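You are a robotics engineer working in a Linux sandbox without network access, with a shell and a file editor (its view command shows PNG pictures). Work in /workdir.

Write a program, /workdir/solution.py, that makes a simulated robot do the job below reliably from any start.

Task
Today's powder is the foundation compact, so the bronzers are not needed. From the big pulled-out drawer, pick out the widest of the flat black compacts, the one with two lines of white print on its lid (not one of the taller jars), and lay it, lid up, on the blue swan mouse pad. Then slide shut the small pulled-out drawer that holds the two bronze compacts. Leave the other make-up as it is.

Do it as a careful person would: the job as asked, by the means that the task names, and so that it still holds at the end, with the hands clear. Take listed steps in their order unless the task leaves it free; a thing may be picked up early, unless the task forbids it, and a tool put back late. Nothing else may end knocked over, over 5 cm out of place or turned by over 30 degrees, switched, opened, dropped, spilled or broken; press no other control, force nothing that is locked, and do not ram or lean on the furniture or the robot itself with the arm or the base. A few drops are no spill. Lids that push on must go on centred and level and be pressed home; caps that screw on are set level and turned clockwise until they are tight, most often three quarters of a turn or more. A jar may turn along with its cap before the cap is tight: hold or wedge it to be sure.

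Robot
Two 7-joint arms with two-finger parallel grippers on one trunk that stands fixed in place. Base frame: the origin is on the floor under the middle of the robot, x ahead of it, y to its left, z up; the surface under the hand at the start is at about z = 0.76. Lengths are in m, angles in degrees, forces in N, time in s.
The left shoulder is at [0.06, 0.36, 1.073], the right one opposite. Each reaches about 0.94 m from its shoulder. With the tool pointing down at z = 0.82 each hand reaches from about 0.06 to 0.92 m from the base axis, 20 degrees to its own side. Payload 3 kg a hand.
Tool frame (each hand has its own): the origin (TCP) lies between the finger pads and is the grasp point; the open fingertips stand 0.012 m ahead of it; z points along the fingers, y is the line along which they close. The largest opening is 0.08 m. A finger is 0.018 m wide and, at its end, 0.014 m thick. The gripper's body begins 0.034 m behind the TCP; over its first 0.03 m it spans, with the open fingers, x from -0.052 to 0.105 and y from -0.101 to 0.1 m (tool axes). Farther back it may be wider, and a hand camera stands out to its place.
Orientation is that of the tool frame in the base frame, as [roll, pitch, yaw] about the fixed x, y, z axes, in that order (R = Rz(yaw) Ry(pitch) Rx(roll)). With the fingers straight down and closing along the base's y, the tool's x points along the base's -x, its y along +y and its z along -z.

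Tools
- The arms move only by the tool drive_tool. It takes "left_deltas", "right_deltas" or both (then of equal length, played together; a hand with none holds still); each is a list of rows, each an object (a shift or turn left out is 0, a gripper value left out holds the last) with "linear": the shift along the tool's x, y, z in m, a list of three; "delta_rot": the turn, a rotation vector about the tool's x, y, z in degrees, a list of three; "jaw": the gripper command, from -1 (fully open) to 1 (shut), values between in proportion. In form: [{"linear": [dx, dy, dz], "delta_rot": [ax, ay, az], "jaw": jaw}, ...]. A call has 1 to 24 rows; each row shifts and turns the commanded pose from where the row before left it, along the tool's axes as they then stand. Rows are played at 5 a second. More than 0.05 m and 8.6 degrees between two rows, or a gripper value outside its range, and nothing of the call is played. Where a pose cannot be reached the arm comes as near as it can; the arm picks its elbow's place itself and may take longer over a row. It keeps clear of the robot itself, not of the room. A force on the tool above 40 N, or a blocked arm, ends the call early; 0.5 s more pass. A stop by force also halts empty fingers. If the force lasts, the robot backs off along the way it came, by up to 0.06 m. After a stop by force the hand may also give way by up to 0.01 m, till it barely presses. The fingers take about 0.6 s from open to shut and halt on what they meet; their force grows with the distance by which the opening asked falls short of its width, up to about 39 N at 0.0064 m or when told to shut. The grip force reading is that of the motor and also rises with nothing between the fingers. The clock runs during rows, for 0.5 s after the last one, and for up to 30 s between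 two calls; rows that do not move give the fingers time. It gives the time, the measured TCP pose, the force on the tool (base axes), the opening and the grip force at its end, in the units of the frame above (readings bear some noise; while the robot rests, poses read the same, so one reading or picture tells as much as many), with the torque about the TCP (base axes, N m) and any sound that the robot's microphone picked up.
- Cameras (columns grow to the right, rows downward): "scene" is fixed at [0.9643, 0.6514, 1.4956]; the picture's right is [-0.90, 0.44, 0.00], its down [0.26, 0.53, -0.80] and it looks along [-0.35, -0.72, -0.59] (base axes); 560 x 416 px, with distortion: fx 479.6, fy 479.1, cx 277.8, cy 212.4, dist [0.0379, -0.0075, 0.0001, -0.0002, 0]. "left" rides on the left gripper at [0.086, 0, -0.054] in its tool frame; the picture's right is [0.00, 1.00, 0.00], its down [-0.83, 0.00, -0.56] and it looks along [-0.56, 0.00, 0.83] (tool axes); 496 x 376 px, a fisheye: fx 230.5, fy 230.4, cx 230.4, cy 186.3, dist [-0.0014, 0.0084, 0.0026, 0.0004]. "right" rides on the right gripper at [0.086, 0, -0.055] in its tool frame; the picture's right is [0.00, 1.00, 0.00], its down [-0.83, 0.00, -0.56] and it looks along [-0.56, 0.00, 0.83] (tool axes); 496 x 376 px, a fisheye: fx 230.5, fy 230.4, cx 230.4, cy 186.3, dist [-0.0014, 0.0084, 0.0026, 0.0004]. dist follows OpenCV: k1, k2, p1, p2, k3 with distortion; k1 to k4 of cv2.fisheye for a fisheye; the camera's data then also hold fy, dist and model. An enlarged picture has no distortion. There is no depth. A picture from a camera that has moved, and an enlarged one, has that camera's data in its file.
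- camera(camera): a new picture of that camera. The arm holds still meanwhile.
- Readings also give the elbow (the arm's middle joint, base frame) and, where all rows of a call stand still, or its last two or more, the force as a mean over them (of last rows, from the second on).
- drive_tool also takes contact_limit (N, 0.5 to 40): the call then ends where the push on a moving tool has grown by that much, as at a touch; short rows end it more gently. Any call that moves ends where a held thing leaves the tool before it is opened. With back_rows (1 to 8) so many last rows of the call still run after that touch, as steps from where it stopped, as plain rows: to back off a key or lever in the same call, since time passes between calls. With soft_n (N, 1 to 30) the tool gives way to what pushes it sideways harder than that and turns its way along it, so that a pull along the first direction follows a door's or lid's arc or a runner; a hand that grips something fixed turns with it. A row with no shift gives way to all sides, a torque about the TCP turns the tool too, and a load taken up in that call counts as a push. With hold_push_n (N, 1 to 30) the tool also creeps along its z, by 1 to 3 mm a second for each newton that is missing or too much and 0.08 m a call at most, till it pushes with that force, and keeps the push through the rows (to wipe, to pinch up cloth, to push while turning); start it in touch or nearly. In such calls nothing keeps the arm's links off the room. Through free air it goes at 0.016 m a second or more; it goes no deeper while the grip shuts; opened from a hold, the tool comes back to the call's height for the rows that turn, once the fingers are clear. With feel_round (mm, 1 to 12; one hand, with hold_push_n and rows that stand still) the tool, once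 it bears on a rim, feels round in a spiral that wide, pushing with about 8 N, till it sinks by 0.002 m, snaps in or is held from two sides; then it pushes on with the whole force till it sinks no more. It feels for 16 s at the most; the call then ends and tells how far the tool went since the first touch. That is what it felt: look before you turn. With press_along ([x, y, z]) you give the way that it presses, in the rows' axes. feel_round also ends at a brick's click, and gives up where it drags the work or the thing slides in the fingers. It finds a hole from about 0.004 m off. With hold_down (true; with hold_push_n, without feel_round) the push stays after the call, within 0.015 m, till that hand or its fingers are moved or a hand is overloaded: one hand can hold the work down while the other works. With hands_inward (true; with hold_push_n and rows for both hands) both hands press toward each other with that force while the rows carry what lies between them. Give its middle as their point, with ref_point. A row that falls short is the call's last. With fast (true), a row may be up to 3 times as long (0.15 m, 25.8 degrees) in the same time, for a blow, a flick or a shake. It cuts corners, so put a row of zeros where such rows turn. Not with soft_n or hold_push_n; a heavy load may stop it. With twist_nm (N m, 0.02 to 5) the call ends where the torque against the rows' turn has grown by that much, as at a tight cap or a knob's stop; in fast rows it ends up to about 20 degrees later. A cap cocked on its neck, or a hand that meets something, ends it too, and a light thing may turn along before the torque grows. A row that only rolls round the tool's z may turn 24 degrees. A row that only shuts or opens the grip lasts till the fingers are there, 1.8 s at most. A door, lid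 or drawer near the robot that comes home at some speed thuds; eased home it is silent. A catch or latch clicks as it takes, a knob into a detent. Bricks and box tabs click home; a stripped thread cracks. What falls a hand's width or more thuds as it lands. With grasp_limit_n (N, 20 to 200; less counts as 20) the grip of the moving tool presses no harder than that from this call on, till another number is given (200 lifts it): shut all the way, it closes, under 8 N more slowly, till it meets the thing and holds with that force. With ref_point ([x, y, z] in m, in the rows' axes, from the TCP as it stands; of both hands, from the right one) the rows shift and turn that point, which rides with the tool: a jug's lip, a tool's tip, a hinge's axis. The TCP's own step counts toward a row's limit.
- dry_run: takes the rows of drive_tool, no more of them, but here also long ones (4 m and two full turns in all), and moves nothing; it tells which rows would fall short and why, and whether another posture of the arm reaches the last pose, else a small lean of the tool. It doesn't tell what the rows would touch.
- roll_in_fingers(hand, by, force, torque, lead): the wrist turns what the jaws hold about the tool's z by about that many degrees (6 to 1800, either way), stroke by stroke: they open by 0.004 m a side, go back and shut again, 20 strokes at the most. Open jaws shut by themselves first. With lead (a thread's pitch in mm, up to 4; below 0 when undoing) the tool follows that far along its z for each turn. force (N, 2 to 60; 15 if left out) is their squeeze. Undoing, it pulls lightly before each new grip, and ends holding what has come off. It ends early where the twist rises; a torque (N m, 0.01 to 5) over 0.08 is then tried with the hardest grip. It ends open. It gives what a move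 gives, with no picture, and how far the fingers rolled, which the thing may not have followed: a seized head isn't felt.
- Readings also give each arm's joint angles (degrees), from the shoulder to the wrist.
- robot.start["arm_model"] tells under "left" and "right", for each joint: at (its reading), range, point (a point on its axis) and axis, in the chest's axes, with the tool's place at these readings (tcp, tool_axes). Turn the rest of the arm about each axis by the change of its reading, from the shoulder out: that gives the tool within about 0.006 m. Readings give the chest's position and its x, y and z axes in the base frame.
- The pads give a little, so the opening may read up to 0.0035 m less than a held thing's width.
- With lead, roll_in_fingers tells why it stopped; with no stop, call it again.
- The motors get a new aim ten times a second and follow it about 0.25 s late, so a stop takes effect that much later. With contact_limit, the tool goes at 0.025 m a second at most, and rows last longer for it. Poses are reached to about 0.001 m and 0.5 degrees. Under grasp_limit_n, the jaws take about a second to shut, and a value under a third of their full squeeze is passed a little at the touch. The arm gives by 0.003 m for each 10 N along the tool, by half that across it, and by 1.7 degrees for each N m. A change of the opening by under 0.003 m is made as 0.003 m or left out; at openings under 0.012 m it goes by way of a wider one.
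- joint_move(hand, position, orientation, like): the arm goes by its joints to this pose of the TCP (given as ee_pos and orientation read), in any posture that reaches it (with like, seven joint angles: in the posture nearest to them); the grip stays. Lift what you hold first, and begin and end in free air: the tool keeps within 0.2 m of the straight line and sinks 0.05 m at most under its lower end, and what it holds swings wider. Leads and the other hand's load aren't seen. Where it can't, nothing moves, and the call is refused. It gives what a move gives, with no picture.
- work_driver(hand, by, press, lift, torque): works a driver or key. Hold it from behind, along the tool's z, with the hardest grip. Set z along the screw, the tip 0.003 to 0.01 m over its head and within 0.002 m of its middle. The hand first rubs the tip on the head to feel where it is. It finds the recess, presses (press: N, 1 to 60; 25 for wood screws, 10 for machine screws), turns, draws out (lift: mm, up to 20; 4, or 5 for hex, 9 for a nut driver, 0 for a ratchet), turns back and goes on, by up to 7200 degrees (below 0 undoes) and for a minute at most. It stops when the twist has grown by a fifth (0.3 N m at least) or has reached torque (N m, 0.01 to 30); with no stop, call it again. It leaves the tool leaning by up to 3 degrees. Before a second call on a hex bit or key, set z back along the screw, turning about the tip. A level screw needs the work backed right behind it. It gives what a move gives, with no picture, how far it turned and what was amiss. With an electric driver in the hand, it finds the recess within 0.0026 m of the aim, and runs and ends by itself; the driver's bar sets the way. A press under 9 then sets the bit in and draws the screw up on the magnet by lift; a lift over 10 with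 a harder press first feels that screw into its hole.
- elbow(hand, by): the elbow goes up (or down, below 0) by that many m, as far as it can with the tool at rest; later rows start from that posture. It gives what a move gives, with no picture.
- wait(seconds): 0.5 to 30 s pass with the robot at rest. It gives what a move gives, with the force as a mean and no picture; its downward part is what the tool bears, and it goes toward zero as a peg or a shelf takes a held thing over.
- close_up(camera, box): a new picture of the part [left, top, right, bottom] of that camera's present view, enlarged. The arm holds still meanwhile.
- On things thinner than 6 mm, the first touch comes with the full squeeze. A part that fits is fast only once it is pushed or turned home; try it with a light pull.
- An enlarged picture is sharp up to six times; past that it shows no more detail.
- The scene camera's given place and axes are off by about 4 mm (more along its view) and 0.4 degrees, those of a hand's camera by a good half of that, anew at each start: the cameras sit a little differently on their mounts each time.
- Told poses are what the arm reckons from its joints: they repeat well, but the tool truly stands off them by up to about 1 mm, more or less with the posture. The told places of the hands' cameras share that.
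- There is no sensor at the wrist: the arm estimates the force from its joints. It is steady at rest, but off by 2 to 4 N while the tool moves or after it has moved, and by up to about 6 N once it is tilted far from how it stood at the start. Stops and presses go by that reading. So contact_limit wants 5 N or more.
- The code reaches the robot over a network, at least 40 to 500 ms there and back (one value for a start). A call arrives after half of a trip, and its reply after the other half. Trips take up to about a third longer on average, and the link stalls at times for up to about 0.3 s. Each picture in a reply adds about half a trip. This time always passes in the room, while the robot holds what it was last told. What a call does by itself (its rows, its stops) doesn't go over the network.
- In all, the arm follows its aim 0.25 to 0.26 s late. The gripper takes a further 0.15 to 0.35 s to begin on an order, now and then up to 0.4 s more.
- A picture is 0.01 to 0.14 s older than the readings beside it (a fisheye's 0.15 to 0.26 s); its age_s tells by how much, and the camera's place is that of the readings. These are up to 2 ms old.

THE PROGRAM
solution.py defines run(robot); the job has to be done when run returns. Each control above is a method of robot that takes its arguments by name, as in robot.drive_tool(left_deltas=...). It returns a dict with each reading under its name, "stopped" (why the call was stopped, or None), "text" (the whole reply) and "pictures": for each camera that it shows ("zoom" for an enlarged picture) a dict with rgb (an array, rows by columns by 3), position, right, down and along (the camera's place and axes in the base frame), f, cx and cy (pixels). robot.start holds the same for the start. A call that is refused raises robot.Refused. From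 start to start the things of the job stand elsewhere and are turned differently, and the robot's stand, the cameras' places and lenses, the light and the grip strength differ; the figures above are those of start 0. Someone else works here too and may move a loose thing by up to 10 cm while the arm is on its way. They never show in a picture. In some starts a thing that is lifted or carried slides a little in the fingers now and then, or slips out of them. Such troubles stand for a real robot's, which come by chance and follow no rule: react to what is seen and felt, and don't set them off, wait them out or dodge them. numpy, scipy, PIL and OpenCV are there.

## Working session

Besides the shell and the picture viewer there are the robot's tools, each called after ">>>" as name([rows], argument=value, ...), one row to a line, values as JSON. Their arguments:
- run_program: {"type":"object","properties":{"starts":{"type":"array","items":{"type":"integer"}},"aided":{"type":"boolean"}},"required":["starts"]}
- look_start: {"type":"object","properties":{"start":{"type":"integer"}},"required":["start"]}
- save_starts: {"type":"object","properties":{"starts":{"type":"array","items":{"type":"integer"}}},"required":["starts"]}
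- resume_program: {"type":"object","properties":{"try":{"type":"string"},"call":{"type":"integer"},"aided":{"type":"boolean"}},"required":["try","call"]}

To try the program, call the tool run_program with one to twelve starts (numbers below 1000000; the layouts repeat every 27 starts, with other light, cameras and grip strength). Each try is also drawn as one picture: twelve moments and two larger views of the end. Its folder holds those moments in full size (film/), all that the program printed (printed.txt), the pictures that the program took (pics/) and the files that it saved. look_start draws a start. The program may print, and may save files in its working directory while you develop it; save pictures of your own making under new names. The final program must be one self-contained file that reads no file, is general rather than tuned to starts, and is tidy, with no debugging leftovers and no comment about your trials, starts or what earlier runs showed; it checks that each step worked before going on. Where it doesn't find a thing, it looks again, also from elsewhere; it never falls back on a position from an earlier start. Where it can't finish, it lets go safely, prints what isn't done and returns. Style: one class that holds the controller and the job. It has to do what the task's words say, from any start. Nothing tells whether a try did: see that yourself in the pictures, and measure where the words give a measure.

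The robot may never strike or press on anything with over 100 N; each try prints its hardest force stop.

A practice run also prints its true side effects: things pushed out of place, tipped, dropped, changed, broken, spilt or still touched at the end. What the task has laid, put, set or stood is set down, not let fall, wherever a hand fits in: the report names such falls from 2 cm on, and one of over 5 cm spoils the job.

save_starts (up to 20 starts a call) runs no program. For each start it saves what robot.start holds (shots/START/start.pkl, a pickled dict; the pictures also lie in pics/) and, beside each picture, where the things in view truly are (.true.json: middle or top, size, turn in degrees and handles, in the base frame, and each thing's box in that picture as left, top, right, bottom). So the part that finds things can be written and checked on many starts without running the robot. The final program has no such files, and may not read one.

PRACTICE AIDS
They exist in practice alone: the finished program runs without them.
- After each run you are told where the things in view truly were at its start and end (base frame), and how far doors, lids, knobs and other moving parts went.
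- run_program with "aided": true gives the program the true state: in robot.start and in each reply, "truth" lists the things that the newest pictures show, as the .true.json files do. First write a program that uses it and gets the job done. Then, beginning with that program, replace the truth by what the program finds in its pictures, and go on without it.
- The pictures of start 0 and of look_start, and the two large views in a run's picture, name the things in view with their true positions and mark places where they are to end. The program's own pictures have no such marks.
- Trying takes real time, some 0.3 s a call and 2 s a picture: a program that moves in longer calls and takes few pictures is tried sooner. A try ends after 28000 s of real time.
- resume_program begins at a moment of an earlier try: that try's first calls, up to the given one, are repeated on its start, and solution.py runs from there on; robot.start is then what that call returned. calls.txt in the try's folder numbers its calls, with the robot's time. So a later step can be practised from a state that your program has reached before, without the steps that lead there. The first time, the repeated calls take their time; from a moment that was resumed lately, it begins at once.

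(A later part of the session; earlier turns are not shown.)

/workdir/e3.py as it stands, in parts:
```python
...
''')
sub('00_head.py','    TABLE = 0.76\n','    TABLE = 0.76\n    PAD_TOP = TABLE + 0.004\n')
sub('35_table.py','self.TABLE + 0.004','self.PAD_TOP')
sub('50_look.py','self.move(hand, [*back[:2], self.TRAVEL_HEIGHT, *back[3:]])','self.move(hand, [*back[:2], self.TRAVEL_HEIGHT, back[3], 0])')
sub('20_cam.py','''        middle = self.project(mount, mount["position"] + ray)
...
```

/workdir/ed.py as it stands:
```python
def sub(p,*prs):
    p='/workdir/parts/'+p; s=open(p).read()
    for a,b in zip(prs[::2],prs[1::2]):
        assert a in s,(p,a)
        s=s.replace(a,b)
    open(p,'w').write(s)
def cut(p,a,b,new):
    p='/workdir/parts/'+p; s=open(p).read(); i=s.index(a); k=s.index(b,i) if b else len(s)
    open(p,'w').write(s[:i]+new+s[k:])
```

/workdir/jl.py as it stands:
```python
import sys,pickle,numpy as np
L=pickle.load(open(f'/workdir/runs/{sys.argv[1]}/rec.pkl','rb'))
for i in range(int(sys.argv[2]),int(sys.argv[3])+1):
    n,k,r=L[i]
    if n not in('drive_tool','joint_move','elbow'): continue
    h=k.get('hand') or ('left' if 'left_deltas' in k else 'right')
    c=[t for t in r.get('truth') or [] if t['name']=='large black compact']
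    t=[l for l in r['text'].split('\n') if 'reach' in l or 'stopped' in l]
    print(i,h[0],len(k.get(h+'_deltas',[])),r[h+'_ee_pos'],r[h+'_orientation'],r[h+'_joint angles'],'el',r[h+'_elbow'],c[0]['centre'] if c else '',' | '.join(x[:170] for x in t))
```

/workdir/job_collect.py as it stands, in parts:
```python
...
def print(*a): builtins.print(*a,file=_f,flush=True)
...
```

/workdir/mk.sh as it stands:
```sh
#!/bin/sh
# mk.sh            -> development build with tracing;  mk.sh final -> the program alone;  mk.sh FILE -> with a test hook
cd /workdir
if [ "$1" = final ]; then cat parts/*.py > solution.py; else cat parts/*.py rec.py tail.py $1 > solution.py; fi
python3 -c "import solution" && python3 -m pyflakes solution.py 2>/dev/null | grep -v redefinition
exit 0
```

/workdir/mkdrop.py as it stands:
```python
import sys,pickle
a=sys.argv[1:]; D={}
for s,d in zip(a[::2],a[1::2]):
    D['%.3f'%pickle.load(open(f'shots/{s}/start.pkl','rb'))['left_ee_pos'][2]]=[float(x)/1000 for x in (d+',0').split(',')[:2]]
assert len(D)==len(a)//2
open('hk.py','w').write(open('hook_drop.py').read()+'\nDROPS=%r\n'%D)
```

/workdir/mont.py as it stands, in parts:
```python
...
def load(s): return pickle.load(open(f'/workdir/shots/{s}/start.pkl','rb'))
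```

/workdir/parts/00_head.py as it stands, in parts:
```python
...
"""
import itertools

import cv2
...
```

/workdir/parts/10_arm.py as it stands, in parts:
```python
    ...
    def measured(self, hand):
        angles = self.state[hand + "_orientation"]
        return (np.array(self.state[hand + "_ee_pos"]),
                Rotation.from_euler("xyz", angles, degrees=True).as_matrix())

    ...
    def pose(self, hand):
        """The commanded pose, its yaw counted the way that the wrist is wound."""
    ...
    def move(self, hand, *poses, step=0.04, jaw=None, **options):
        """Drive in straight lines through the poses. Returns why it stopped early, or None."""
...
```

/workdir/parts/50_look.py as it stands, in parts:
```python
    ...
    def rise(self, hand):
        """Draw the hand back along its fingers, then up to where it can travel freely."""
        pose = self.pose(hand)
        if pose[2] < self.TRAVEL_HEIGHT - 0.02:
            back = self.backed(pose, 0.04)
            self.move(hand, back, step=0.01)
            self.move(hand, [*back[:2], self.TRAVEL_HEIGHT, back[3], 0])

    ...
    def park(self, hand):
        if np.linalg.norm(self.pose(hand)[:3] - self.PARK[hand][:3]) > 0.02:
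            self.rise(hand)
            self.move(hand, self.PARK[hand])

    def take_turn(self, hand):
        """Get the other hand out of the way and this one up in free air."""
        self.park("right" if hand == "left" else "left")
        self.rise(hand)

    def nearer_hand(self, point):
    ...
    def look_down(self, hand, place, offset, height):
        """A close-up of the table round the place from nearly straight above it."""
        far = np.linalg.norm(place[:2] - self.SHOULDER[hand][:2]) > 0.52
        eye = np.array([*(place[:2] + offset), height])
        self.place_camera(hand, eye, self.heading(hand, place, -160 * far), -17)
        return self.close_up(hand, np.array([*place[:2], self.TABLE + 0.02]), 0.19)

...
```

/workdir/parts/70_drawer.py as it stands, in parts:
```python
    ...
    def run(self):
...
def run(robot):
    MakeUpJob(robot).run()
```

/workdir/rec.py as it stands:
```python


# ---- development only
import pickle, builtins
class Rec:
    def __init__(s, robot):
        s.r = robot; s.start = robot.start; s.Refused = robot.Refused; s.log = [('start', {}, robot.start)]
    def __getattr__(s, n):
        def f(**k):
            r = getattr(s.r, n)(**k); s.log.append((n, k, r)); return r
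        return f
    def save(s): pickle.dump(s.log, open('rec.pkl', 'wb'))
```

```bash
cd /workdir && python3 jl.py 016_start12 40 100 | cut -c1-135 | grep " r "; python3 jl.py 016_start18 40 100 | cut -c1-135 | grep " r " | tail -12
```

```text
61 r 12 [0.5198, -0.2999, 1.3281] [-179.8, 20.0, -179.8] [0.8, -27.0, 5.7, 114.1, 0.3, 72.9, 6.1] el [-0.011, -0.353, 1.392] [0.35, -0.
64 r 8 [0.5198, -0.0, 1.3276] [-179.7, 20.0, -179.9] [8.3, -3.1, 32.8, 88.9, -11.8, 79.0, 42.1] el [0.1051, -0.308, 1.3922] [0.35, -0.0
67 r 9 [0.6187, -0.2809, 1.1606] [-179.8, 19.9, -179.8] [-2.2, -10.3, 10.4, 122.9, -1.5, 47.5, 9.1] el [0.084, -0.346, 1.3982] [0.35, -
70 r 3 [0.6182, -0.1806, 1.1598] [-179.6, 20.0, -179.9] [1.5, -6.1, 17.2, 118.1, -6.4, 49.1, 22.3] el [0.1041, -0.3341, 1.396] [0.35, -
73 r 5 [0.6383, -0.1978, 1.011] [-180.0, 54.1, 177.8] [-90.0, -30.3, 103.5, 142.4, -11.6, -21.2, 44.5] el [0.1403, -0.184, 1.336] [0.35
74 r 4 [0.6882, -0.1985, 1.0109] [-179.8, 54.0, 177.9] [-104.2, -31.0, 114.1, 132.9, -15.0, -18.6, 45.7] el [0.1801, -0.192, 1.326] [0.
75 r 24 [0.8064, -0.2033, 1.0101] [-179.8, 53.9, 177.9] [-135.9, -36.4, 140.2, 107.4, -21.0, -9.7, 45.9] el [0.2679, -0.232, 1.2901] [0
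76 r 10 [0.856, -0.2047, 1.0104] [-179.8, 53.9, 177.9] [-147.3, -40.9, 150.8, 94.8, -20.7, -4.4, 42.6] el [0.3019, -0.2531, 1.2651] [0.
77 r 6 [0.8683, -0.2056, 1.0104] [-179.8, 53.9, 177.9] [-149.9, -42.4, 153.2, 91.3, -20.3, -2.9, 41.4] el [0.3101, -0.2581, 1.257] [0.3
78 r 4 [0.7877, -0.202, 1.0111] [-179.9, 54.1, 177.9] [-131.1, -35.1, 136.2, 111.9, -19.0, -11.6, 45.0] el [0.2541, -0.224, 1.2972] [0.
79 r 5 [0.7107, -0.2551, 1.1702] [-179.8, 19.8, -179.7] [-134.0, -7.9, 141.8, 102.0, 2.3, 52.2, 7.6] el [0.1711, -0.3181, 1.3772] [0.35
82 r 3 [0.7114, -0.1555, 1.1702] [-179.6, 19.8, -179.8] [-126.1, -13.8, 140.9, 95.5, 3.2, 54.8, 15.6] el [0.1829, -0.2791, 1.3652] [0.3
85 r 5 [0.7869, -0.2062, 1.0096] [-179.7, 54.0, -179.8] [-137.3, -32.5, 148.5, 113.1, 10.9, -13.1, 11.4] el [0.2581, -0.2359, 1.3024] [
86 r 4 [0.8365, -0.2062, 1.0092] [-179.5, 53.9, -179.7] [-144.1, -38.7, 152.8, 101.0, 9.4, -8.1, 12.1] el [0.2879, -0.2408, 1.2741] [0.
87 r 6 [0.8616, -0.2057, 1.0096] [-179.6, 53.9, -179.7] [-147.2, -42.1, 154.7, 94.3, 9.1, -5.3, 12.1] el [0.3039, -0.2449, 1.258] [0.35
88 r 7 [0.8725, -0.206, 1.0099] [-179.6, 53.9, -179.8] [-148.3, -43.7, 155.2, 91.0, 9.1, -3.9, 12.1] el [0.3101, -0.246, 1.2501] [0.35,
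89 r 4 [0.7935, -0.2062, 1.0092] [-179.6, 54.1, -179.7] [-138.2, -33.4, 149.1, 111.6, 10.3, -12.6, 11.9] el [0.262, -0.2361, 1.298] [0.
90 r 5 [0.7134, -0.2554, 1.1701] [-179.9, 19.8, -179.9] [-127.9, -9.3, 134.8, 101.5, 4.7, 52.3, 6.2] el [0.1727, -0.3101, 1.375] [0.35,
93 r 3 [0.714, -0.1553, 1.169] [-179.8, 19.8, 180.0] [-124.1, -14.9, 138.3, 95.0, 4.9, 54.8, 14.7] el [0.1838, -0.2739, 1.3631] [0.35, 
96 r 17 [0.3486, -0.6998, 1.2493] [179.9, 0.0, -140.1] [-145.8, 48.9, 127.0, 110.6, -37.9, 101.3, -55.4] el [-0.073, -0.5299, 1.318] [0
64 r 8 [0.5181, 0.001, 1.3295] [179.9, 20.1, 179.9] [9.4, -3.3, 31.8, 88.9, -11.5, 78.8, 42.1] el [0.1041, -0.309, 1.3929] [0.319, 0.01
67 r 9 [0.618, -0.2778, 1.1627] [179.8, 20.1, 180.0] [-1.1, -10.4, 9.6, 122.9, -1.4, 47.5, 9.4] el [0.0829, -0.3471, 1.3989] [0.319, 0.
70 r 3 [0.6184, -0.1792, 1.1624] [179.8, 20.1, 180.0] [2.5, -6.2, 16.3, 117.9, -5.9, 49.1, 22.1] el [0.1039, -0.3349, 1.3961] [0.319, 0
73 r 5 [0.6396, -0.196, 1.0128] [179.6, 54.1, 177.4] [-89.9, -30.5, 103.1, 141.9, -12.8, -20.8, 46.0] el [0.1401, -0.183, 1.3359] [0.31
74 r 4 [0.6892, -0.1978, 1.0125] [179.9, 54.0, 177.7] [-104.2, -31.1, 113.9, 132.5, -16.2, -18.6, 46.9] el [0.18, -0.193, 1.326] [0.319
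75 r 24 [0.8079, -0.2015, 1.0127] [179.8, 54.1, 177.6] [-136.3, -36.3, 140.5, 106.8, -22.0, -9.5, 46.8] el [0.269, -0.2331, 1.2899] [0.
76 r 10 [0.8581, -0.2048, 1.0127] [179.8, 54.1, 177.6] [-148.0, -40.9, 151.5, 94.1, -21.6, -4.1, 43.2] el [0.303, -0.2549, 1.2642] [0.3
77 r 7 [0.8697, -0.2051, 1.0127] [179.8, 54.0, 177.6] [-150.4, -42.3, 153.8, 90.9, -21.1, -2.7, 42.0] el [0.31, -0.2598, 1.257] [0.319,
78 r 4 [0.79, -0.2014, 1.0127] [179.7, 54.1, 177.6] [-131.7, -35.1, 136.7, 111.3, -20.0, -11.5, 45.9] el [0.256, -0.226, 1.297] [0.319,
79 r 5 [0.7119, -0.2545, 1.1716] [-179.9, 20.2, -179.4] [-136.7, -7.6, 144.7, 102.0, 1.7, 51.8, 7.7] el [0.1708, -0.32, 1.377] [0.319, 
82 r 3 [0.7127, -0.1558, 1.1716] [-179.8, 20.0, -179.8] [-124.5, -14.3, 138.9, 95.2, 4.2, 54.7, 14.9] el [0.1831, -0.2769, 1.3641] [0.3
85 r 17 [0.3506, -0.6992, 1.2492] [-180.0, -0.1, -140.0] [-146.2, 48.2, 126.9, 110.5, -37.4, 100.7, -55.9] el [-0.0711, -0.527, 1.321] Traceback (most recent call last):
  File "/workdir/jl.py", line 4, in <module>
    n,k,r=L[i]
          ~^^^
IndexError: list index out of range
Traceback (most recent call last):
  File "/workdir/jl.py", line 4, in <module>
    n,k,r=L[i]
          ~^^^
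IndexError: list index out of range
```

```bash
cd /workdir && python3 - <<'E'
from ed import *
sub('00_head.py','import itertools\n','import contextlib\nimport itertools\n')
sub('50_look.py','''        """Get the other hand out of the way and this one up in free air."""
        self.park("right" if hand == "left" else "left")
        self.rise(hand)
''','''        """Get the other hand out of the way and this one up in free air, its upper arm untwisted."""
        self.park("right" if hand == "left" else "left")
        self.rise(hand)
        if abs(self.state[hand + "_joint angles"][2]) > 35:
            x, y, _, yaw, _ = self.pose(hand)
            self.move(hand, [min(x, 0.55), y, 1.25, yaw, 0])
            with contextlib.suppress(self.robot.Refused):
                self.state = self.robot.joint_move(
                    hand=hand, position=[0.55, 0.28 * self.MIRROR[hand], 1.25], orientation=[180, 0, 180],
                    like=list(self.robot.start[hand + "_joint angles"]))
            self.aim[hand] = self.measured(hand)
''')
E
cat > hk.py <<'E'

def HOOK(j):
    sd = j.shut_drawer
    def again():
        sd()
        for hand, p in (('left', [0.51, -0.04]), ('right', [0.40, -0.2]), ('left', j.pad.mean(0))):
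            j.take_turn(hand)
            j.look_down(hand, np.array(p), [0.05, 0], 1.15)
    j.shut_drawer = again
    j.run()
E
./mk.sh hk.py
```

```text
(no output)
```

>>> run_program(starts=[12,15], aided=true)

```text
start 12: the program ran to its end; ended at 193 s after 104 calls; force stops 0; side effects: none; picture: runs/032_start12/film.png
truly, at the start (base frame, m): large black compact middle [0.718, 0.025, 0.778], turned -88.0 degrees; swan mouse pad top [0.349, -0.006, 0.764], turned -93.0 degrees; upper narrow unit middle drawer middle [0.852, -0.206, 1.008], slid to 0.15 (shut 0.0, open 0.176); sunny bronzer compact lid middle [0.828, -0.177, 1.011], turned to -0.0 degrees (shut 0.0, open 115.0); sunny bronzer compact middle [0.828, -0.177, 1.001], turned -78.0 degrees; amber bronzer compact lid middle [0.888, -0.235, 1.011], turned to -0.0 degrees (shut 0.0, open 115.0); amber bronzer compact middle [0.888, -0.235, 1.001], turned -78.0 degrees; lipstick middle [0.947, -0.247, 1.058], turned -75.0 degrees; little peach compact lid middle [0.624, 0.097, 0.783], turned to -0.0 degrees (shut 0.0, open 115.0)
truly, at the end (base frame, m): large black compact middle [0.348, -0.006, 0.77], turned -88.0 degrees; swan mouse pad top [0.349, -0.006, 0.764], turned -93.0 degrees; upper narrow unit middle drawer middle [1.004, -0.212, 1.008], slid to 0.0 (shut 0.0, open 0.176)
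truly, parts that move: upper narrow unit middle drawer slides from 0 (shut) to 176 (open) mm: 150 at the start, -0 to 150 on the way, 0 at the end; sunny bronzer compact lid turns from 0 (shut) to 115 (open) degrees: -0 at the start, -0 to -0 on the way, -0 at the end; amber bronzer compact lid turns from 0 (shut) to 115 (open) degrees: -0 at the start, -0 to -0 on the way, -0 at the end; little peach compact lid turns from 0 (shut) to 115 (open) degrees: -0 at the start, -0 to -0 on the way, -0 at the end; lilac compact lid turns from 0 (shut) to 115 (open) degrees: -0 at the start, -0 to -0 on the way, -0 at the end; large black compact lid turns from 0 (shut) to 115 (open) degrees: -0 at the start, -0 to -0 on the way, -0 at the end; large unit bottom drawer slides from 0 (shut) to 306 (open) mm: 301 at the start, 301 to 301.1 on the way, 301.1 at the end; grey compact lid turns from 0 (shut) to 115 (open) degrees: -0 at the start, -0 to -0 on the way, -0 at the end

start 15: the program ran to its end; ended at 212 s after 106 calls; force stops 0; side effects: none; picture: runs/032_start15/film.png
truly, at the start (base frame, m): large black compact middle [0.718, 0.075, 0.778], turned -88.0 degrees; swan mouse pad top [0.333, -0.266, 0.764], turned 173.0 degrees; upper narrow unit middle drawer middle [0.852, -0.156, 1.008], slid to 0.15 (shut 0.0, open 0.176); sunny bronzer compact lid middle [0.828, -0.127, 1.011], turned to -0.0 degrees (shut 0.0, open 115.0); perfume roller cap middle [0.931, 0.018, 1.009], turned 96.0 degrees; sunny bronzer compact middle [0.828, -0.127, 1.001], turned -78.0 degrees; perfume roller cap middle [0.937, -0.007, 1.009], turned 87.0 degrees; kabuki brush middle [0.712, 0.127, 0.801], turned -90.0 degrees; perfume roller middle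 [0.965, 0.021, 1.009], turned 96.0 degrees; little peach compact lid middle [0.624, 0.147, 0.783], turned to -0.0 degrees (shut 0.0, open 115.0); lipstick middle [0.95, -0.108, 1.058], turned -95.0 degrees; large black compact lid middle [0.718, 0.075, 0.788], turned to -0.0 degrees (shut 0.0, open 115.0); perfume roller middle [0.971, -0.009, 1.009], turned 87.0 degrees; little peach compact middle [0.625, 0.147, 0.776], turned -110.0 degrees; lilac compact lid middle [0.624, -0.001, 0.788], turned to -0.0 degrees (shut 0.0, open 115.0); large unit bottom drawer middle [0.754, 0.08, 0.789], slid to 0.301 (shut 0.0, open 0.306)
truly, at the end (base frame, m): large black compact middle [0.328, -0.268, 0.77], turned -88.0 degrees; swan mouse pad top [0.333, -0.266, 0.764], turned 173.0 degrees; upper narrow unit middle drawer middle [1.003, -0.162, 1.008], slid to 0.0 (shut 0.0, open 0.176)
truly, parts that move: upper narrow unit middle drawer slides from 0 (shut) to 176 (open) mm: 150 at the start, -0 to 150 on the way, 0 at the end; sunny bronzer compact lid turns from 0 (shut) to 115 (open) degrees: -0 at the start, -0 to -0 on the way, -0 at the end; little peach compact lid turns from 0 (shut) to 115 (open) degrees: -0 at the start, -0 to -0 on the way, -0 at the end; large black compact lid turns from 0 (shut) to 115 (open) degrees: -0 at the start, -0 to -0 on the way, -0 at the end; lilac compact lid turns from 0 (shut) to 115 (open) degrees: -0 at the start, -0 to -0 on the way, -0 at the end; large unit bottom drawer slides from 0 (shut) to 306 (open) mm: 301 at the start, 301 to 301 on the way, 301 at the end; amber bronzer compact lid turns from 0 (shut) to 115 (open) degrees: -0 at the start, -0 to -0 on the way, -0 at the end; grey compact lid turns from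 0 (shut) to 115 (open) degrees: -0 at the start, -0 to -0 on the way, -0 at the end
```

```bash
cd /workdir && python3 ev.py 032_start12 032_start15 | cut -c1-150; python3 - <<'E'
import pickle
for d in ('032_start12','032_start15'):
    L=pickle.load(open(f'/workdir/runs/{d}/rec.pkl','rb'))
    for i,(n,k,r) in enumerate(L):
        if n=='joint_move':
            h=k['hand']; print(d,i,h,r['time']-L[i-1][2]['time'],L[i-1][2][h+'_joint angles'],'->',r[h+'_joint angles'],r[h+'_ee_pos'],r['stopped'],'next',L[i+1][2][h+'_joint angles'])
E
python3 jl.py 032_start12 58 85 | cut -c1-125
```

```text
032_start12 105 
   35l hold  tcp[0, -1, 787] c[0, 0, 778] t0
   43l hold  the force on the tool c tcp[-370, -31, 778] c[-370, -31, 770] t0
   44l free  tcp[-370, -31, 778] c[-370, -31, 770] t0
032_start15 107 
   35l hold  tcp[-1, 0, 787] c[-1, -1, 778] t0
   44l hold  the force on the tool c tcp[-390, -342, 779] c[-390, -343, 770] t0
   45l free  tcp[-390, -342, 779] c[-390, -343, 770] t0
032_start12 62 right 2.799999999999997 [-0.6, -27.0, -37.7, 113.0, -16.3, 88.8, -74.7] -> [2.3, -11.3, 6.2, 104.9, 1.1, 86.2, 8.3] [0.5502, -0.28, 1.2497] None next [1.8, -26.7, 4.9, 113.5, -0.1, 73.3, 6.4]
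032_start12 89 left 2.4000000000000057 [47.8, -63.6, -51.6, 108.8, -49.5, 112.5, -45.7] -> [20.5, -11.5, -10.0, 105.0, -1.9, 86.1, 11.0] [0.55, 0.2801, 1.25] None next [39.6, -4.2, 0.4, 123.7, -13.0, 50.1, -132.1]
032_start12 96 right 5.700000000000017 [-146.0, 47.9, 126.8, 110.1, -37.3, 101.0, -55.9] -> [-1.0, -11.3, 9.1, 104.8, 1.6, 86.4, 7.9] [0.5501, -0.2803, 1.25] None next [6.9, 0.2, 16.2, 115.7, -0.7, 81.4, -2.1]
032_start15 51 right 2.8999999999999915 [1.3, -27.5, -39.1, 112.8, -16.8, 89.3, -74.1] -> [5.2, -10.9, 3.6, 104.5, 0.7, 86.7, 8.9] [0.5501, -0.2798, 1.25] None next [13.4, -19.2, 10.4, 136.2, 4.4, 79.5, 2.0]
032_start15 91 left 3.1999999999999886 [49.4, -64.3, -51.6, 108.1, -50.3, 113.4, -44.9] -> [9.2, -11.2, 0.0, 104.7, 0.1, 86.5, 9.0] [0.5497, 0.2807, 1.2506] None next [30.0, -4.2, 9.7, 123.7, -11.8, 49.5, -132.7]
60 l 20 [0.3479, 0.7005, 1.25] [179.9, 0.0, 140.0] [48.1, -63.6, -51.6, 108.5, -49.6, 112.7, -45.6] el [-0.066, 0.597, 1.2599
61 r 1 [0.3499, -0.6993, 1.2499] [-179.8, -0.1, -140.1] [-0.6, -27.0, -37.7, 113.0, -16.3, 88.8, -74.7] el [-0.0262, -0.4101,
62 r 0 [0.5502, -0.28, 1.2497] [-179.9, 0.1, -179.9] [2.3, -11.3, 6.2, 104.9, 1.1, 86.2, 8.3] el [0.078, -0.3499, 1.399] [0.3
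63 r 3 [0.5208, -0.3004, 1.33] [-179.9, 19.9, -179.8] [1.8, -26.7, 4.9, 113.5, -0.1, 73.3, 6.4] el [-0.0089, -0.3551, 1.3919]
66 r 8 [0.5204, 0.0001, 1.3315] [-180.0, 19.9, -180.0] [9.6, -2.8, 31.6, 87.9, -11.8, 79.5, 42.0] el [0.107, -0.3078, 1.392] 
69 r 9 [0.6194, -0.2796, 1.1624] [179.8, 19.9, -179.9] [-1.1, -10.1, 9.4, 122.6, -1.3, 47.7, 8.9] el [0.0851, -0.347, 1.398] 
72 r 3 [0.6185, -0.1799, 1.1624] [180.0, 19.9, -180.0] [2.5, -6.1, 16.3, 117.7, -6.2, 49.5, 22.2] el [0.1042, -0.335, 1.396] 
75 r 5 [0.6391, -0.1966, 1.0144] [179.5, 53.8, 177.2] [-89.7, -29.2, 103.8, 142.2, -9.7, -20.2, 42.5] el [0.1389, -0.189, 1.3
76 r 4 [0.6891, -0.198, 1.0138] [179.8, 53.6, 177.4] [-104.6, -29.9, 115.0, 132.7, -13.4, -17.7, 43.7] el [0.18, -0.1969, 1.3
77 r 24 [0.8067, -0.2029, 1.0134] [179.7, 53.7, 177.4] [-136.5, -35.7, 141.3, 107.4, -19.4, -9.1, 43.9] el [0.2668, -0.235, 1
78 r 11 [0.8614, -0.205, 1.0135] [179.6, 53.7, 177.4] [-148.7, -41.0, 152.6, 93.4, -18.7, -3.3, 40.2] el [0.3039, -0.256, 1.2
79 r 6 [0.8724, -0.2048, 1.0141] [179.6, 53.7, 177.4] [-150.9, -42.5, 154.7, 90.2, -18.3, -2.0, 39.1] el [0.3121, -0.26, 1.25
80 r 4 [0.7929, -0.2026, 1.0133] [179.5, 53.8, 177.3] [-133.1, -34.7, 138.5, 110.8, -17.4, -10.7, 42.8] el [0.2569, -0.229, 1
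81 r 5 [0.7136, -0.2552, 1.1731] [179.8, 20.0, 179.9] [-133.0, -8.4, 140.4, 101.3, 3.3, 52.4, 7.2] el [0.173, -0.316, 1.376] 
84 r 3 [0.7144, -0.1568, 1.1732] [179.9, 20.0, 179.7] [-125.2, -14.4, 139.4, 94.7, 4.4, 55.0, 15.1] el [0.184, -0.277, 1.3631
```

```bash
cd /workdir && cat hook_drop.py; for d in runs/0{18,19,20,21,22,23}_*; do echo $d $(grep -h "^DROPS" $d/solution.py 2>/dev/null); done 2>/dev/null | cut -c1-220
```

```text
def HOOK(j):
    import json
    table = json.load(open('/workdir/drops.json')) if False else DROPS
    key = '%.3f' % j.robot.start['left_ee_pos'][2]
    d, side = table.get(key)
    builtins.print('drop at', key, d, file=_tf, flush=True)
    route, st = j.route, {'n': 0}
    def r2(start, goal, radius, tops):
        path = route(start, goal, radius, tops)
        if st['n']: return path
        st['n'] = 1
        x0 = _lids[0]['top'][0]
        k = int(np.argmax(path[:, 0] < x0 + d))
        j.move('left', *path[:k + 1], path[k] + [0, side, 0, 0, 0], step=0.018)
        j.set_jaw('left', -1)
        return [path[k] + [0, side, 0, 0, 0]]
    j.route = r2
    j.shut_drawer = lambda: None
    j.run()
runs/018_start14 DROPS={'1.160': -0.085, '1.229': -0.145, '1.204': -0.15, '1.169': -0.15}
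runs/018_start15 DROPS={'1.160': -0.085, '1.229': -0.145, '1.204': -0.15, '1.169': -0.15}
runs/018_start18 DROPS={'1.160': -0.085, '1.229': -0.145, '1.204': -0.15, '1.169': -0.15}
runs/019_start14
runs/020_start14
runs/021_start15 DROPS={'1.223': -0.15, '1.229': -0.145, '1.169': -0.15, '1.238': -0.09}
runs/021_start16 DROPS={'1.223': -0.15, '1.229': -0.145, '1.169': -0.15, '1.238': -0.09}
runs/021_start17 DROPS={'1.223': -0.15, '1.229': -0.145, '1.169': -0.15, '1.238': -0.09}
runs/021_start18 DROPS={'1.223': -0.15, '1.229': -0.145, '1.169': -0.15, '1.238': -0.09}
runs/022_start12 DROPS={'1.204': [-0.08, -0.018], '1.242': [-0.08, 0.022], '1.223': [-0.15, 0.0], '1.238': [-0.09, 0.0]}
runs/022_start16 DROPS={'1.204': [-0.08, -0.018], '1.242': [-0.08, 0.022], '1.223': [-0.15, 0.0], '1.238': [-0.09, 0.0]}
runs/022_start17 DROPS={'1.204': [-0.08, -0.018], '1.242': [-0.08, 0.022], '1.223': [-0.15, 0.0], '1.238': [-0.09, 0.0]}
runs/022_start20 DROPS={'1.204': [-0.08, -0.018], '1.242': [-0.08, 0.022], '1.223': [-0.15, 0.0], '1.238': [-0.09, 0.0]}
runs/023_start12 DROPS={'1.204': [-0.085, 0.0], '1.242': [-0.07, -0.04], '1.223': [-0.15, 0.0], '1.238': [-0.09, 0.0]}
runs/023_start17 DROPS={'1.204': [-0.085, 0.0], '1.242': [-0.07, -0.04], '1.223': [-0.15, 0.0], '1.238': [-0.09, 0.0]}
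runs/023_start20 DROPS={'1.204': [-0.085, 0.0], '1.242': [-0.07, -0.04], '1.223': [-0.15, 0.0], '1.238': [-0.09, 0.0]}
```

```bash
cd /workdir && python3 mkdrop.py 12 -45 14 -110 15 -125 16 -135 17 -165 18 -180 && ./mk.sh hk.py
```

```text
(no output)
```

>>> run_program(starts=[12,14,15,16,17,18], aided=true)

```text
start 12: the program ran to its end; ended at 151 s after 88 calls; force stops 0; side effects: none; picture: runs/033_start12/film.png
truly, at the start (base frame, m): large black compact middle [0.718, 0.025, 0.778], turned -88.0 degrees; swan mouse pad top [0.349, -0.006, 0.764], turned -93.0 degrees; upper narrow unit middle drawer middle [0.852, -0.206, 1.008], slid to 0.15 (shut 0.0, open 0.176); sunny bronzer compact lid middle [0.828, -0.177, 1.011], turned to -0.0 degrees (shut 0.0, open 115.0); sunny bronzer compact middle [0.828, -0.177, 1.001], turned -78.0 degrees; amber bronzer compact lid middle [0.888, -0.235, 1.011], turned to -0.0 degrees (shut 0.0, open 115.0); amber bronzer compact middle [0.888, -0.235, 1.001], turned -78.0 degrees; lipstick middle [0.947, -0.247, 1.058], turned -75.0 degrees; little peach compact lid middle [0.624, 0.097, 0.783], turned to -0.0 degrees (shut 0.0, open 115.0)
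truly, at the end (base frame, m): large black compact middle [0.348, -0.005, 0.77], turned -88.0 degrees; swan mouse pad top [0.349, -0.006, 0.764], turned -93.0 degrees; upper narrow unit middle drawer middle [0.852, -0.206, 1.008], slid to 0.15 (shut 0.0, open 0.176)
truly, parts that move: upper narrow unit middle drawer slides from 0 (shut) to 176 (open) mm: 150 at the start, 150 to 150 on the way, 150 at the end; sunny bronzer compact lid turns from 0 (shut) to 115 (open) degrees: -0 at the start, -0 to -0 on the way, -0 at the end; amber bronzer compact lid turns from 0 (shut) to 115 (open) degrees: -0 at the start, -0 to -0 on the way, -0 at the end; little peach compact lid turns from 0 (shut) to 115 (open) degrees: -0 at the start, -0 to -0 on the way, -0 at the end; lilac compact lid turns from 0 (shut) to 115 (open) degrees: -0 at the start, -0 to -0 on the way, -0 at the end; large black compact lid turns from 0 (shut) to 115 (open) degrees: -0 at the start, -0 to -0 on the way, -0 at the end; large unit bottom drawer slides from 0 (shut) to 306 (open) mm: 301 at the start, 301 to 301.1 on the way, 301.1 at the end; grey compact lid turns from 0 (shut) to 115 (open) degrees: -0 at the start, -0 to -0 on the way, -0 at the end

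start 14: the program ran to its end; ended at 252 s after 140 calls; force stops 0; side effects: none; picture: runs/033_start14/film.png
truly, at the start (base frame, m): large black compact middle [0.768, 0.075, 0.778], turned -88.0 degrees; swan mouse pad top [0.433, -0.29, 0.764], turned 99.0 degrees; upper narrow unit middle drawer middle [0.902, -0.156, 1.008], slid to 0.15 (shut 0.0, open 0.176); little peach compact lid middle [0.674, 0.147, 0.783], turned to -0.0 degrees (shut 0.0, open 115.0); little peach compact middle [0.675, 0.147, 0.776], turned -110.0 degrees; lilac compact lid middle [0.674, -0.001, 0.788], turned to -0.0 degrees (shut 0.0, open 115.0); kabuki brush middle [0.762, 0.127, 0.801], turned -90.0 degrees; lilac compact middle [0.674, -0.001, 0.778], turned -50.0 degrees; large black compact lid middle [0.768, 0.075, 0.788], turned to -0.0 degrees (shut 0.0, open 115.0); sunny bronzer compact lid middle [0.878, -0.127, 1.011], turned to -0.0 degrees (shut 0.0, open 115.0)
truly, at the end (base frame, m): large black compact middle [0.424, -0.285, 0.77], turned 178.0 degrees; swan mouse pad top [0.433, -0.29, 0.764], turned 99.0 degrees; upper narrow unit middle drawer middle [0.902, -0.156, 1.008], slid to 0.15 (shut 0.0, open 0.176)
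truly, parts that move: upper narrow unit middle drawer slides from 0 (shut) to 176 (open) mm: 150 at the start, 150 to 150 on the way, 150 at the end; little peach compact lid turns from 0 (shut) to 115 (open) degrees: -0 at the start, -0 to -0 on the way, -0 at the end; lilac compact lid turns from 0 (shut) to 115 (open) degrees: -0 at the start, -0 to -0 on the way, -0 at the end; large black compact lid turns from 0 (shut) to 115 (open) degrees: -0 at the start, -0 to -0 on the way, -0 at the end; sunny bronzer compact lid turns from 0 (shut) to 115 (open) degrees: -0 at the start, -0 to -0 on the way, -0 at the end; grey compact lid turns from 0 (shut) to 115 (open) degrees: -0 at the start, -0 to -0 on the way, -0 at the end; large unit bottom drawer slides from 0 (shut) to 306 (open) mm: 301 at the start, 300.9 to 301.3 on the way, 301.3 at the end; small black compact lid turns from 0 (shut) to 115 (open) degrees: -0 at the start, -0 to -0 on the way, -0 at the end

start 15: the program ran to its end; ended at 397 s after 179 calls; force stops 0; side effects: black compact was dropped, not set down; large black compact was let fall 5 cm into its place; picture: runs/033_start15/film.png
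truly, at the start (base frame, m): large black compact middle [0.718, 0.075, 0.778], turned -88.0 degrees; swan mouse pad top [0.333, -0.266, 0.764], turned 173.0 degrees; upper narrow unit middle drawer middle [0.852, -0.156, 1.008], slid to 0.15 (shut 0.0, open 0.176); sunny bronzer compact lid middle [0.828, -0.127, 1.011], turned to -0.0 degrees (shut 0.0, open 115.0); perfume roller cap middle [0.931, 0.018, 1.009], turned 96.0 degrees; sunny bronzer compact middle [0.828, -0.127, 1.001], turned -78.0 degrees; perfume roller cap middle [0.937, -0.007, 1.009], turned 87.0 degrees; kabuki brush middle [0.712, 0.127, 0.801], turned -90.0 degrees; perfume roller middle [0.965, 0.021, 1.009], turned 96.0 degrees; little peach compact lid middle [0.624, 0.147, 0.783], turned to -0.0 degrees (shut 0.0, open 115.0); lipstick middle [0.95, -0.108, 1.058], turned -95.0 degrees; large black compact lid middle [0.718, 0.075, 0.788], turned to -0.0 degrees (shut 0.0, open 115.0); perfume roller middle [0.971, -0.009, 1.009], turned 87.0 degrees; little peach compact middle [0.625, 0.147, 0.776], turned -110.0 degrees; lilac compact lid middle [0.624, -0.001, 0.788], turned to -0.0 degrees (shut 0.0, open 115.0); large unit bottom drawer middle [0.754, 0.08, 0.789], slid to 0.301 (shut 0.0, open 0.306)
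truly, at the end (base frame, m): large black compact middle [0.591, 0.13, 0.811], turned 85.0 degrees; swan mouse pad top [0.333, -0.266, 0.764], turned 173.0 degrees; upper narrow unit middle drawer middle [0.852, -0.156, 1.008], slid to 0.15 (shut 0.0, open 0.176)
truly, parts that move: upper narrow unit middle drawer slides from 0 (shut) to 176 (open) mm: 150 at the start, 150 to 150 on the way, 150 at the end; sunny bronzer compact lid turns from 0 (shut) to 115 (open) degrees: -0 at the start, -0 to -0 on the way, -0 at the end; little peach compact lid turns from 0 (shut) to 115 (open) degrees: -0 at the start, -0 to -0 on the way, -0 at the end; large black compact lid turns from 0 (shut) to 115 (open) degrees: -0 at the start, -0 to -0 on the way, -0 at the end; lilac compact lid turns from 0 (shut) to 115 (open) degrees: -0 at the start, -0 to -0 on the way, -0 at the end; large unit bottom drawer slides from 0 (shut) to 306 (open) mm: 301 at the start, 301 to 301.1 on the way, 301.1 at the end; amber bronzer compact lid turns from 0 (shut) to 115 (open) degrees: -0 at the start, -0 to -0 on the way, -0 at the end; grey compact lid turns from 0 (shut) to 115 (open) degrees: -0 at the start, -0 to -0 on the way, -0 at the end
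Not done: lay the compact on the mouse pad; shut the bronzers' drawer (the wide black compact is nowhere to be seen).

start 16: the program ran to its end; ended at 462 s after 212 calls; force stops 0; side effects: none; picture: runs/033_start16/film.png
truly, at the start (base frame, m): large black compact middle [0.718, 0.225, 0.778], turned -88.0 degrees; swan mouse pad top [0.348, 0.123, 0.764], turned 159.0 degrees; upper narrow unit middle drawer middle [0.852, -0.006, 1.008], slid to 0.15 (shut 0.0, open 0.176); sunny bronzer compact lid middle [0.828, 0.023, 1.011], turned to -0.0 degrees (shut 0.0, open 115.0); sunny bronzer compact middle [0.828, 0.023, 1.001], turned -78.0 degrees; amber bronzer compact lid middle [0.888, -0.036, 1.011], turned to -0.0 degrees (shut 0.0, open 115.0); amber bronzer compact middle [0.888, -0.036, 1.001], turned -78.0 degrees; lipstick middle [0.947, -0.047, 1.058], turned -75.0 degrees; nail polish cap middle [0.931, -0.232, 0.961], turned -73.0 degrees; little peach compact lid middle [0.624, 0.297, 0.783], turned to -0.0 degrees (shut 0.0, open 115.0); stopwatch middle [0.572, -0.117, 0.769], turned -94.0 degrees; nail polish cap middle [0.937, -0.193, 0.961], turned -67.0 degrees; kabuki brush middle [0.713, 0.277, 0.801], turned -90.0 degrees; perfume roller cap middle [0.931, 0.168, 1.009], turned 96.0 degrees
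truly, at the end (base frame, m): large black compact middle [0.579, 0.221, 0.841], turned -88.0 degrees; swan mouse pad top [0.348, 0.123, 0.764], turned 159.0 degrees; upper narrow unit middle drawer middle [0.852, -0.006, 1.008], slid to 0.15 (shut 0.0, open 0.176)
truly, parts that move: upper narrow unit middle drawer slides from 0 (shut) to 176 (open) mm: 150 at the start, 150 to 150 on the way, 150 at the end; sunny bronzer compact lid turns from 0 (shut) to 115 (open) degrees: -0 at the start, -0 to -0 on the way, -0 at the end; amber bronzer compact lid turns from 0 (shut) to 115 (open) degrees: -0 at the start, -0 to -0 on the way, -0 at the end; little peach compact lid turns from 0 (shut) to 115 (open) degrees: -0 at the start, -0 to -0 on the way, -0 at the end; lilac compact lid turns from 0 (shut) to 115 (open) degrees: -0 at the start, -0 to -0 on the way, -0 at the end; large black compact lid turns from 0 (shut) to 115 (open) degrees: -0 at the start, -0 to -0 on the way, -0 at the end; large unit bottom drawer slides from 0 (shut) to 306 (open) mm: 301 at the start, 300.9 to 301 on the way, 300.9 at the end; grey compact lid turns from 0 (shut) to 115 (open) degrees: -0 at the start, -0 to -0 on the way, -0 at the end
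Not done: lay the compact on the mouse pad; shut the bronzers' drawer (the wide black compact is nowhere to be seen).

start 17: the program ran to its end; ended at 278 s after 144 calls; force stops 0; side effects: none; picture: runs/033_start17/film.png
truly, at the start (base frame, m): large black compact middle [0.768, 0.075, 0.778], turned -88.0 degrees; swan mouse pad top [0.422, 0.033, 0.764], turned 15.0 degrees; upper narrow unit middle drawer middle [0.902, -0.156, 1.008], slid to 0.15 (shut 0.0, open 0.176); sunny bronzer compact lid middle [0.878, -0.127, 1.011], turned to -0.0 degrees (shut 0.0, open 115.0); sunny bronzer compact middle [0.878, -0.127, 1.001], turned -78.0 degrees; stopwatch middle [0.622, -0.267, 0.769], turned -93.0 degrees; stopwatch lanyard middle [0.574, -0.26, 0.762]; amber bronzer compact lid middle [0.938, -0.185, 1.011], turned to -0.0 degrees (shut 0.0, open 115.0); whistle middle [0.589, -0.215, 0.769], turned -100.0 degrees; amber bronzer compact middle [0.938, -0.185, 1.001], turned -78.0 degrees; stopwatch lanyard middle [0.583, -0.189, 0.763]; knotted lanyard hank middle [0.618, -0.182, 0.767], turned -98.0 degrees; lipstick middle [0.997, -0.197, 1.058], turned -75.0 degrees
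truly, at the end (base frame, m): large black compact middle [0.412, 0.025, 0.77], turned 175.0 degrees; swan mouse pad top [0.421, 0.033, 0.764], turned 15.0 degrees; upper narrow unit middle drawer middle [0.902, -0.156, 1.008], slid to 0.15 (shut 0.0, open 0.176)
truly, parts that move: upper narrow unit middle drawer slides from 0 (shut) to 176 (open) mm: 150 at the start, 150 to 150 on the way, 150 at the end; sunny bronzer compact lid turns from 0 (shut) to 115 (open) degrees: -0 at the start, -0 to -0 on the way, -0 at the end; amber bronzer compact lid turns from 0 (shut) to 115 (open) degrees: -0 at the start, -0 to -0 on the way, -0 at the end; little peach compact lid turns from 0 (shut) to 115 (open) degrees: -0 at the start, -0 to -0 on the way, -0 at the end; lilac compact lid turns from 0 (shut) to 115 (open) degrees: -0 at the start, -0 to -0 on the way, -0 at the end; large black compact lid turns from 0 (shut) to 115 (open) degrees: -0 at the start, -0 to 0.1 on the way, -0 at the end; grey compact lid turns from 0 (shut) to 115 (open) degrees: -0 at the start, -0 to -0 on the way, -0 at the end; large unit bottom drawer slides from 0 (shut) to 306 (open) mm: 301 at the start, 301 to 301.3 on the way, 301.2 at the end

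start 18: the program ran to its end; ended at 161 s after 92 calls; force stops 0; side effects: none; picture: runs/033_start18/film.png
truly, at the start (base frame, m): large black compact middle [0.718, 0.025, 0.778], turned -88.0 degrees; swan mouse pad top [0.314, 0.015, 0.764], turned -118.0 degrees; upper narrow unit middle drawer middle [0.852, -0.206, 1.008], slid to 0.15 (shut 0.0, open 0.176); stopwatch lanyard middle [0.524, -0.31, 0.762]; whistle middle [0.539, -0.266, 0.769], turned -100.0 degrees; stopwatch middle [0.572, -0.317, 0.769], turned -94.0 degrees; stopwatch lanyard middle [0.533, -0.239, 0.763]; sunny bronzer compact lid middle [0.828, -0.177, 1.011], turned to -0.0 degrees (shut 0.0, open 115.0); sunny bronzer compact middle [0.828, -0.177, 1.001], turned -78.0 degrees; knotted lanyard hank middle [0.568, -0.232, 0.767], turned -98.0 degrees
truly, at the end (base frame, m): large black compact middle [0.318, 0.014, 0.77], turned 116.0 degrees; swan mouse pad top [0.314, 0.015, 0.764], turned -118.0 degrees; upper narrow unit middle drawer middle [0.852, -0.206, 1.008], slid to 0.15 (shut 0.0, open 0.176)
truly, parts that move: upper narrow unit middle drawer slides from 0 (shut) to 176 (open) mm: 150 at the start, 150 to 150 on the way, 150 at the end; sunny bronzer compact lid turns from 0 (shut) to 115 (open) degrees: -0 at the start, -0 to -0 on the way, -0 at the end; little peach compact lid turns from 0 (shut) to 115 (open) degrees: -0 at the start, -0 to -0 on the way, -0 at the end; lilac compact lid turns from 0 (shut) to 115 (open) degrees: -0 at the start, -0 to -0 on the way, -0 at the end; large black compact lid turns from 0 (shut) to 115 (open) degrees: -0 at the start, -0 to -0 on the way, -0 at the end; large unit bottom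 drawer slides from 0 (shut) to 306 (open) mm: 301 at the start, 299 to 301.1 on the way, 299 at the end; grey compact lid turns from 0 (shut) to 115 (open) degrees: -0 at the start, -0 to -0 on the way, -0 at the end; small black compact lid turns from 0 (shut) to 115 (open) degrees: -0 at the start, -0 to -0 on the way, -0 at the end
```

```bash
cd /workdir && R=$(ls -d runs/033_* | xargs -n1 basename); python3 ev.py $R | cut -c1-120 | awk '/^0/{n=0} n++<16'
```

```text
033_start12 89 
   35l hold  tcp[-1, -1, 787] c[-1, -1, 778] t0
   38l free  tcp[-49, -6, 871] c[-46, -4, 778] t0
   63l hold  tcp[-46, -4, 787] c[-46, -4, 778] t0
   71l hold  the force on the tool c tcp[-370, -30, 778] c[-370, -30, 770] t0
   72l free  tcp[-370, -30, 778] c[-370, -30, 770] t0
033_start14 141 
   34l hold  tcp[0, 0, 787] c[0, 0, 778] t0
   37l free  tcp[-114, 2, 870] c[-52, 1, 787] t180
   71l hold  tcp[-51, 0, 787] c[-52, 1, 787] t180
   80l hold  the force on the tool c tcp[-339, -370, 778] c[-339, -369, 779] t180
   81l free  tcp[-339, -370, 778] c[-339, -369, 779] t180
   108r hold  tcp[-339, -370, 778] c[-340, -370, 779] t180
   109r free  tcp[-339, -370, 778] c[-340, -370, 779] t180
   111r hold  tcp[-339, -370, 782] c[-339, -369, 779] t180
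   113r hold  the force on the tool c tcp[-338, -371, 802] c[-340, -368, 803] t92
   115r hold  the force on the tool c tcp[-338, -371, 802] c[-341, -368, 803] t92
   116r free  tcp[-338, -371, 802] c[-338, -368, 802] t89
   119r hold  tcp[-345, -359, 807] c[-337, -368, 802] t89
   121r hold  the force on the tool c tcp[-343, -362, 787] c[-345, -360, 774] t6
   123r hold  the force on the tool c tcp[-342, -362, 786] c[-345, -360, 773] t5
   124r free  tcp[-342, -362, 786] c[-344, -360, 770] t0
033_start15 180 
   35l hold  tcp[-2, 1, 789] c[0, 0, 778] t0
   38l free  tcp[-128, -18, 871] c[-127, 55, 811] t90
033_start16 213 
   33l hold  tcp[0, 1, 786] c[1, 0, 778] t0
   36l free  tcp[-139, -3, 868] c[-139, -4, 841] t0
033_start17 145 
   34l hold  tcp[-1, 0, 788] c[0, -1, 778] t0
   37l free  tcp[-172, 3, 871] c[-195, -64, 783] t167
   75l free  the force on the tool c tcp[-193, -62, 775] c[-191, -61, 775] t180
   77l hold  tcp[-194, -63, 777] c[-190, -62, 775] t180
   84l hold  the force on the tool c tcp[-349, -47, 781] c[-347, -44, 779] t180
   85l free  tcp[-349, -47, 781] c[-347, -44, 779] t180
   110l hold  tcp[-346, -42, 778] c[-347, -43, 779] t180
   111l free  tcp[-346, -42, 778] c[-347, -43, 779] t180
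   113l hold  tcp[-346, -43, 781] c[-347, -43, 779] t180
   115l hold  the force on the tool c tcp[-346, -42, 802] c[-347, -44, 803] t93
   117l hold  the force on the tool c tcp[-345, -42, 802] c[-347, -44, 803] t93
   118l free  tcp[-346, -42, 802] c[-348, -42, 802] t90
   121l hold  tcp[-356, -51, 807] c[-346, -42, 802] t90
   123l hold  the force on the tool c tcp[-353, -48, 788] c[-356, -50, 775] t7
   125l hold  the force on the tool c tcp[-353, -48, 786] c[-356, -50, 772] t3
033_start18 93 
   35l hold  tcp[-1, -1, 788] c[-1, -1, 778] t0
   38l free  tcp[-184, -16, 870] c[-208, -7, 773] t11
   68l hold  tcp[-207, -5, 775] c[-205, -4, 766] t0
   75l hold  the force on the tool c tcp[-402, -11, 779] c[-400, -11, 770] t0
   76l free  tcp[-402, -11, 779] c[-400, -11, 770] t0
```

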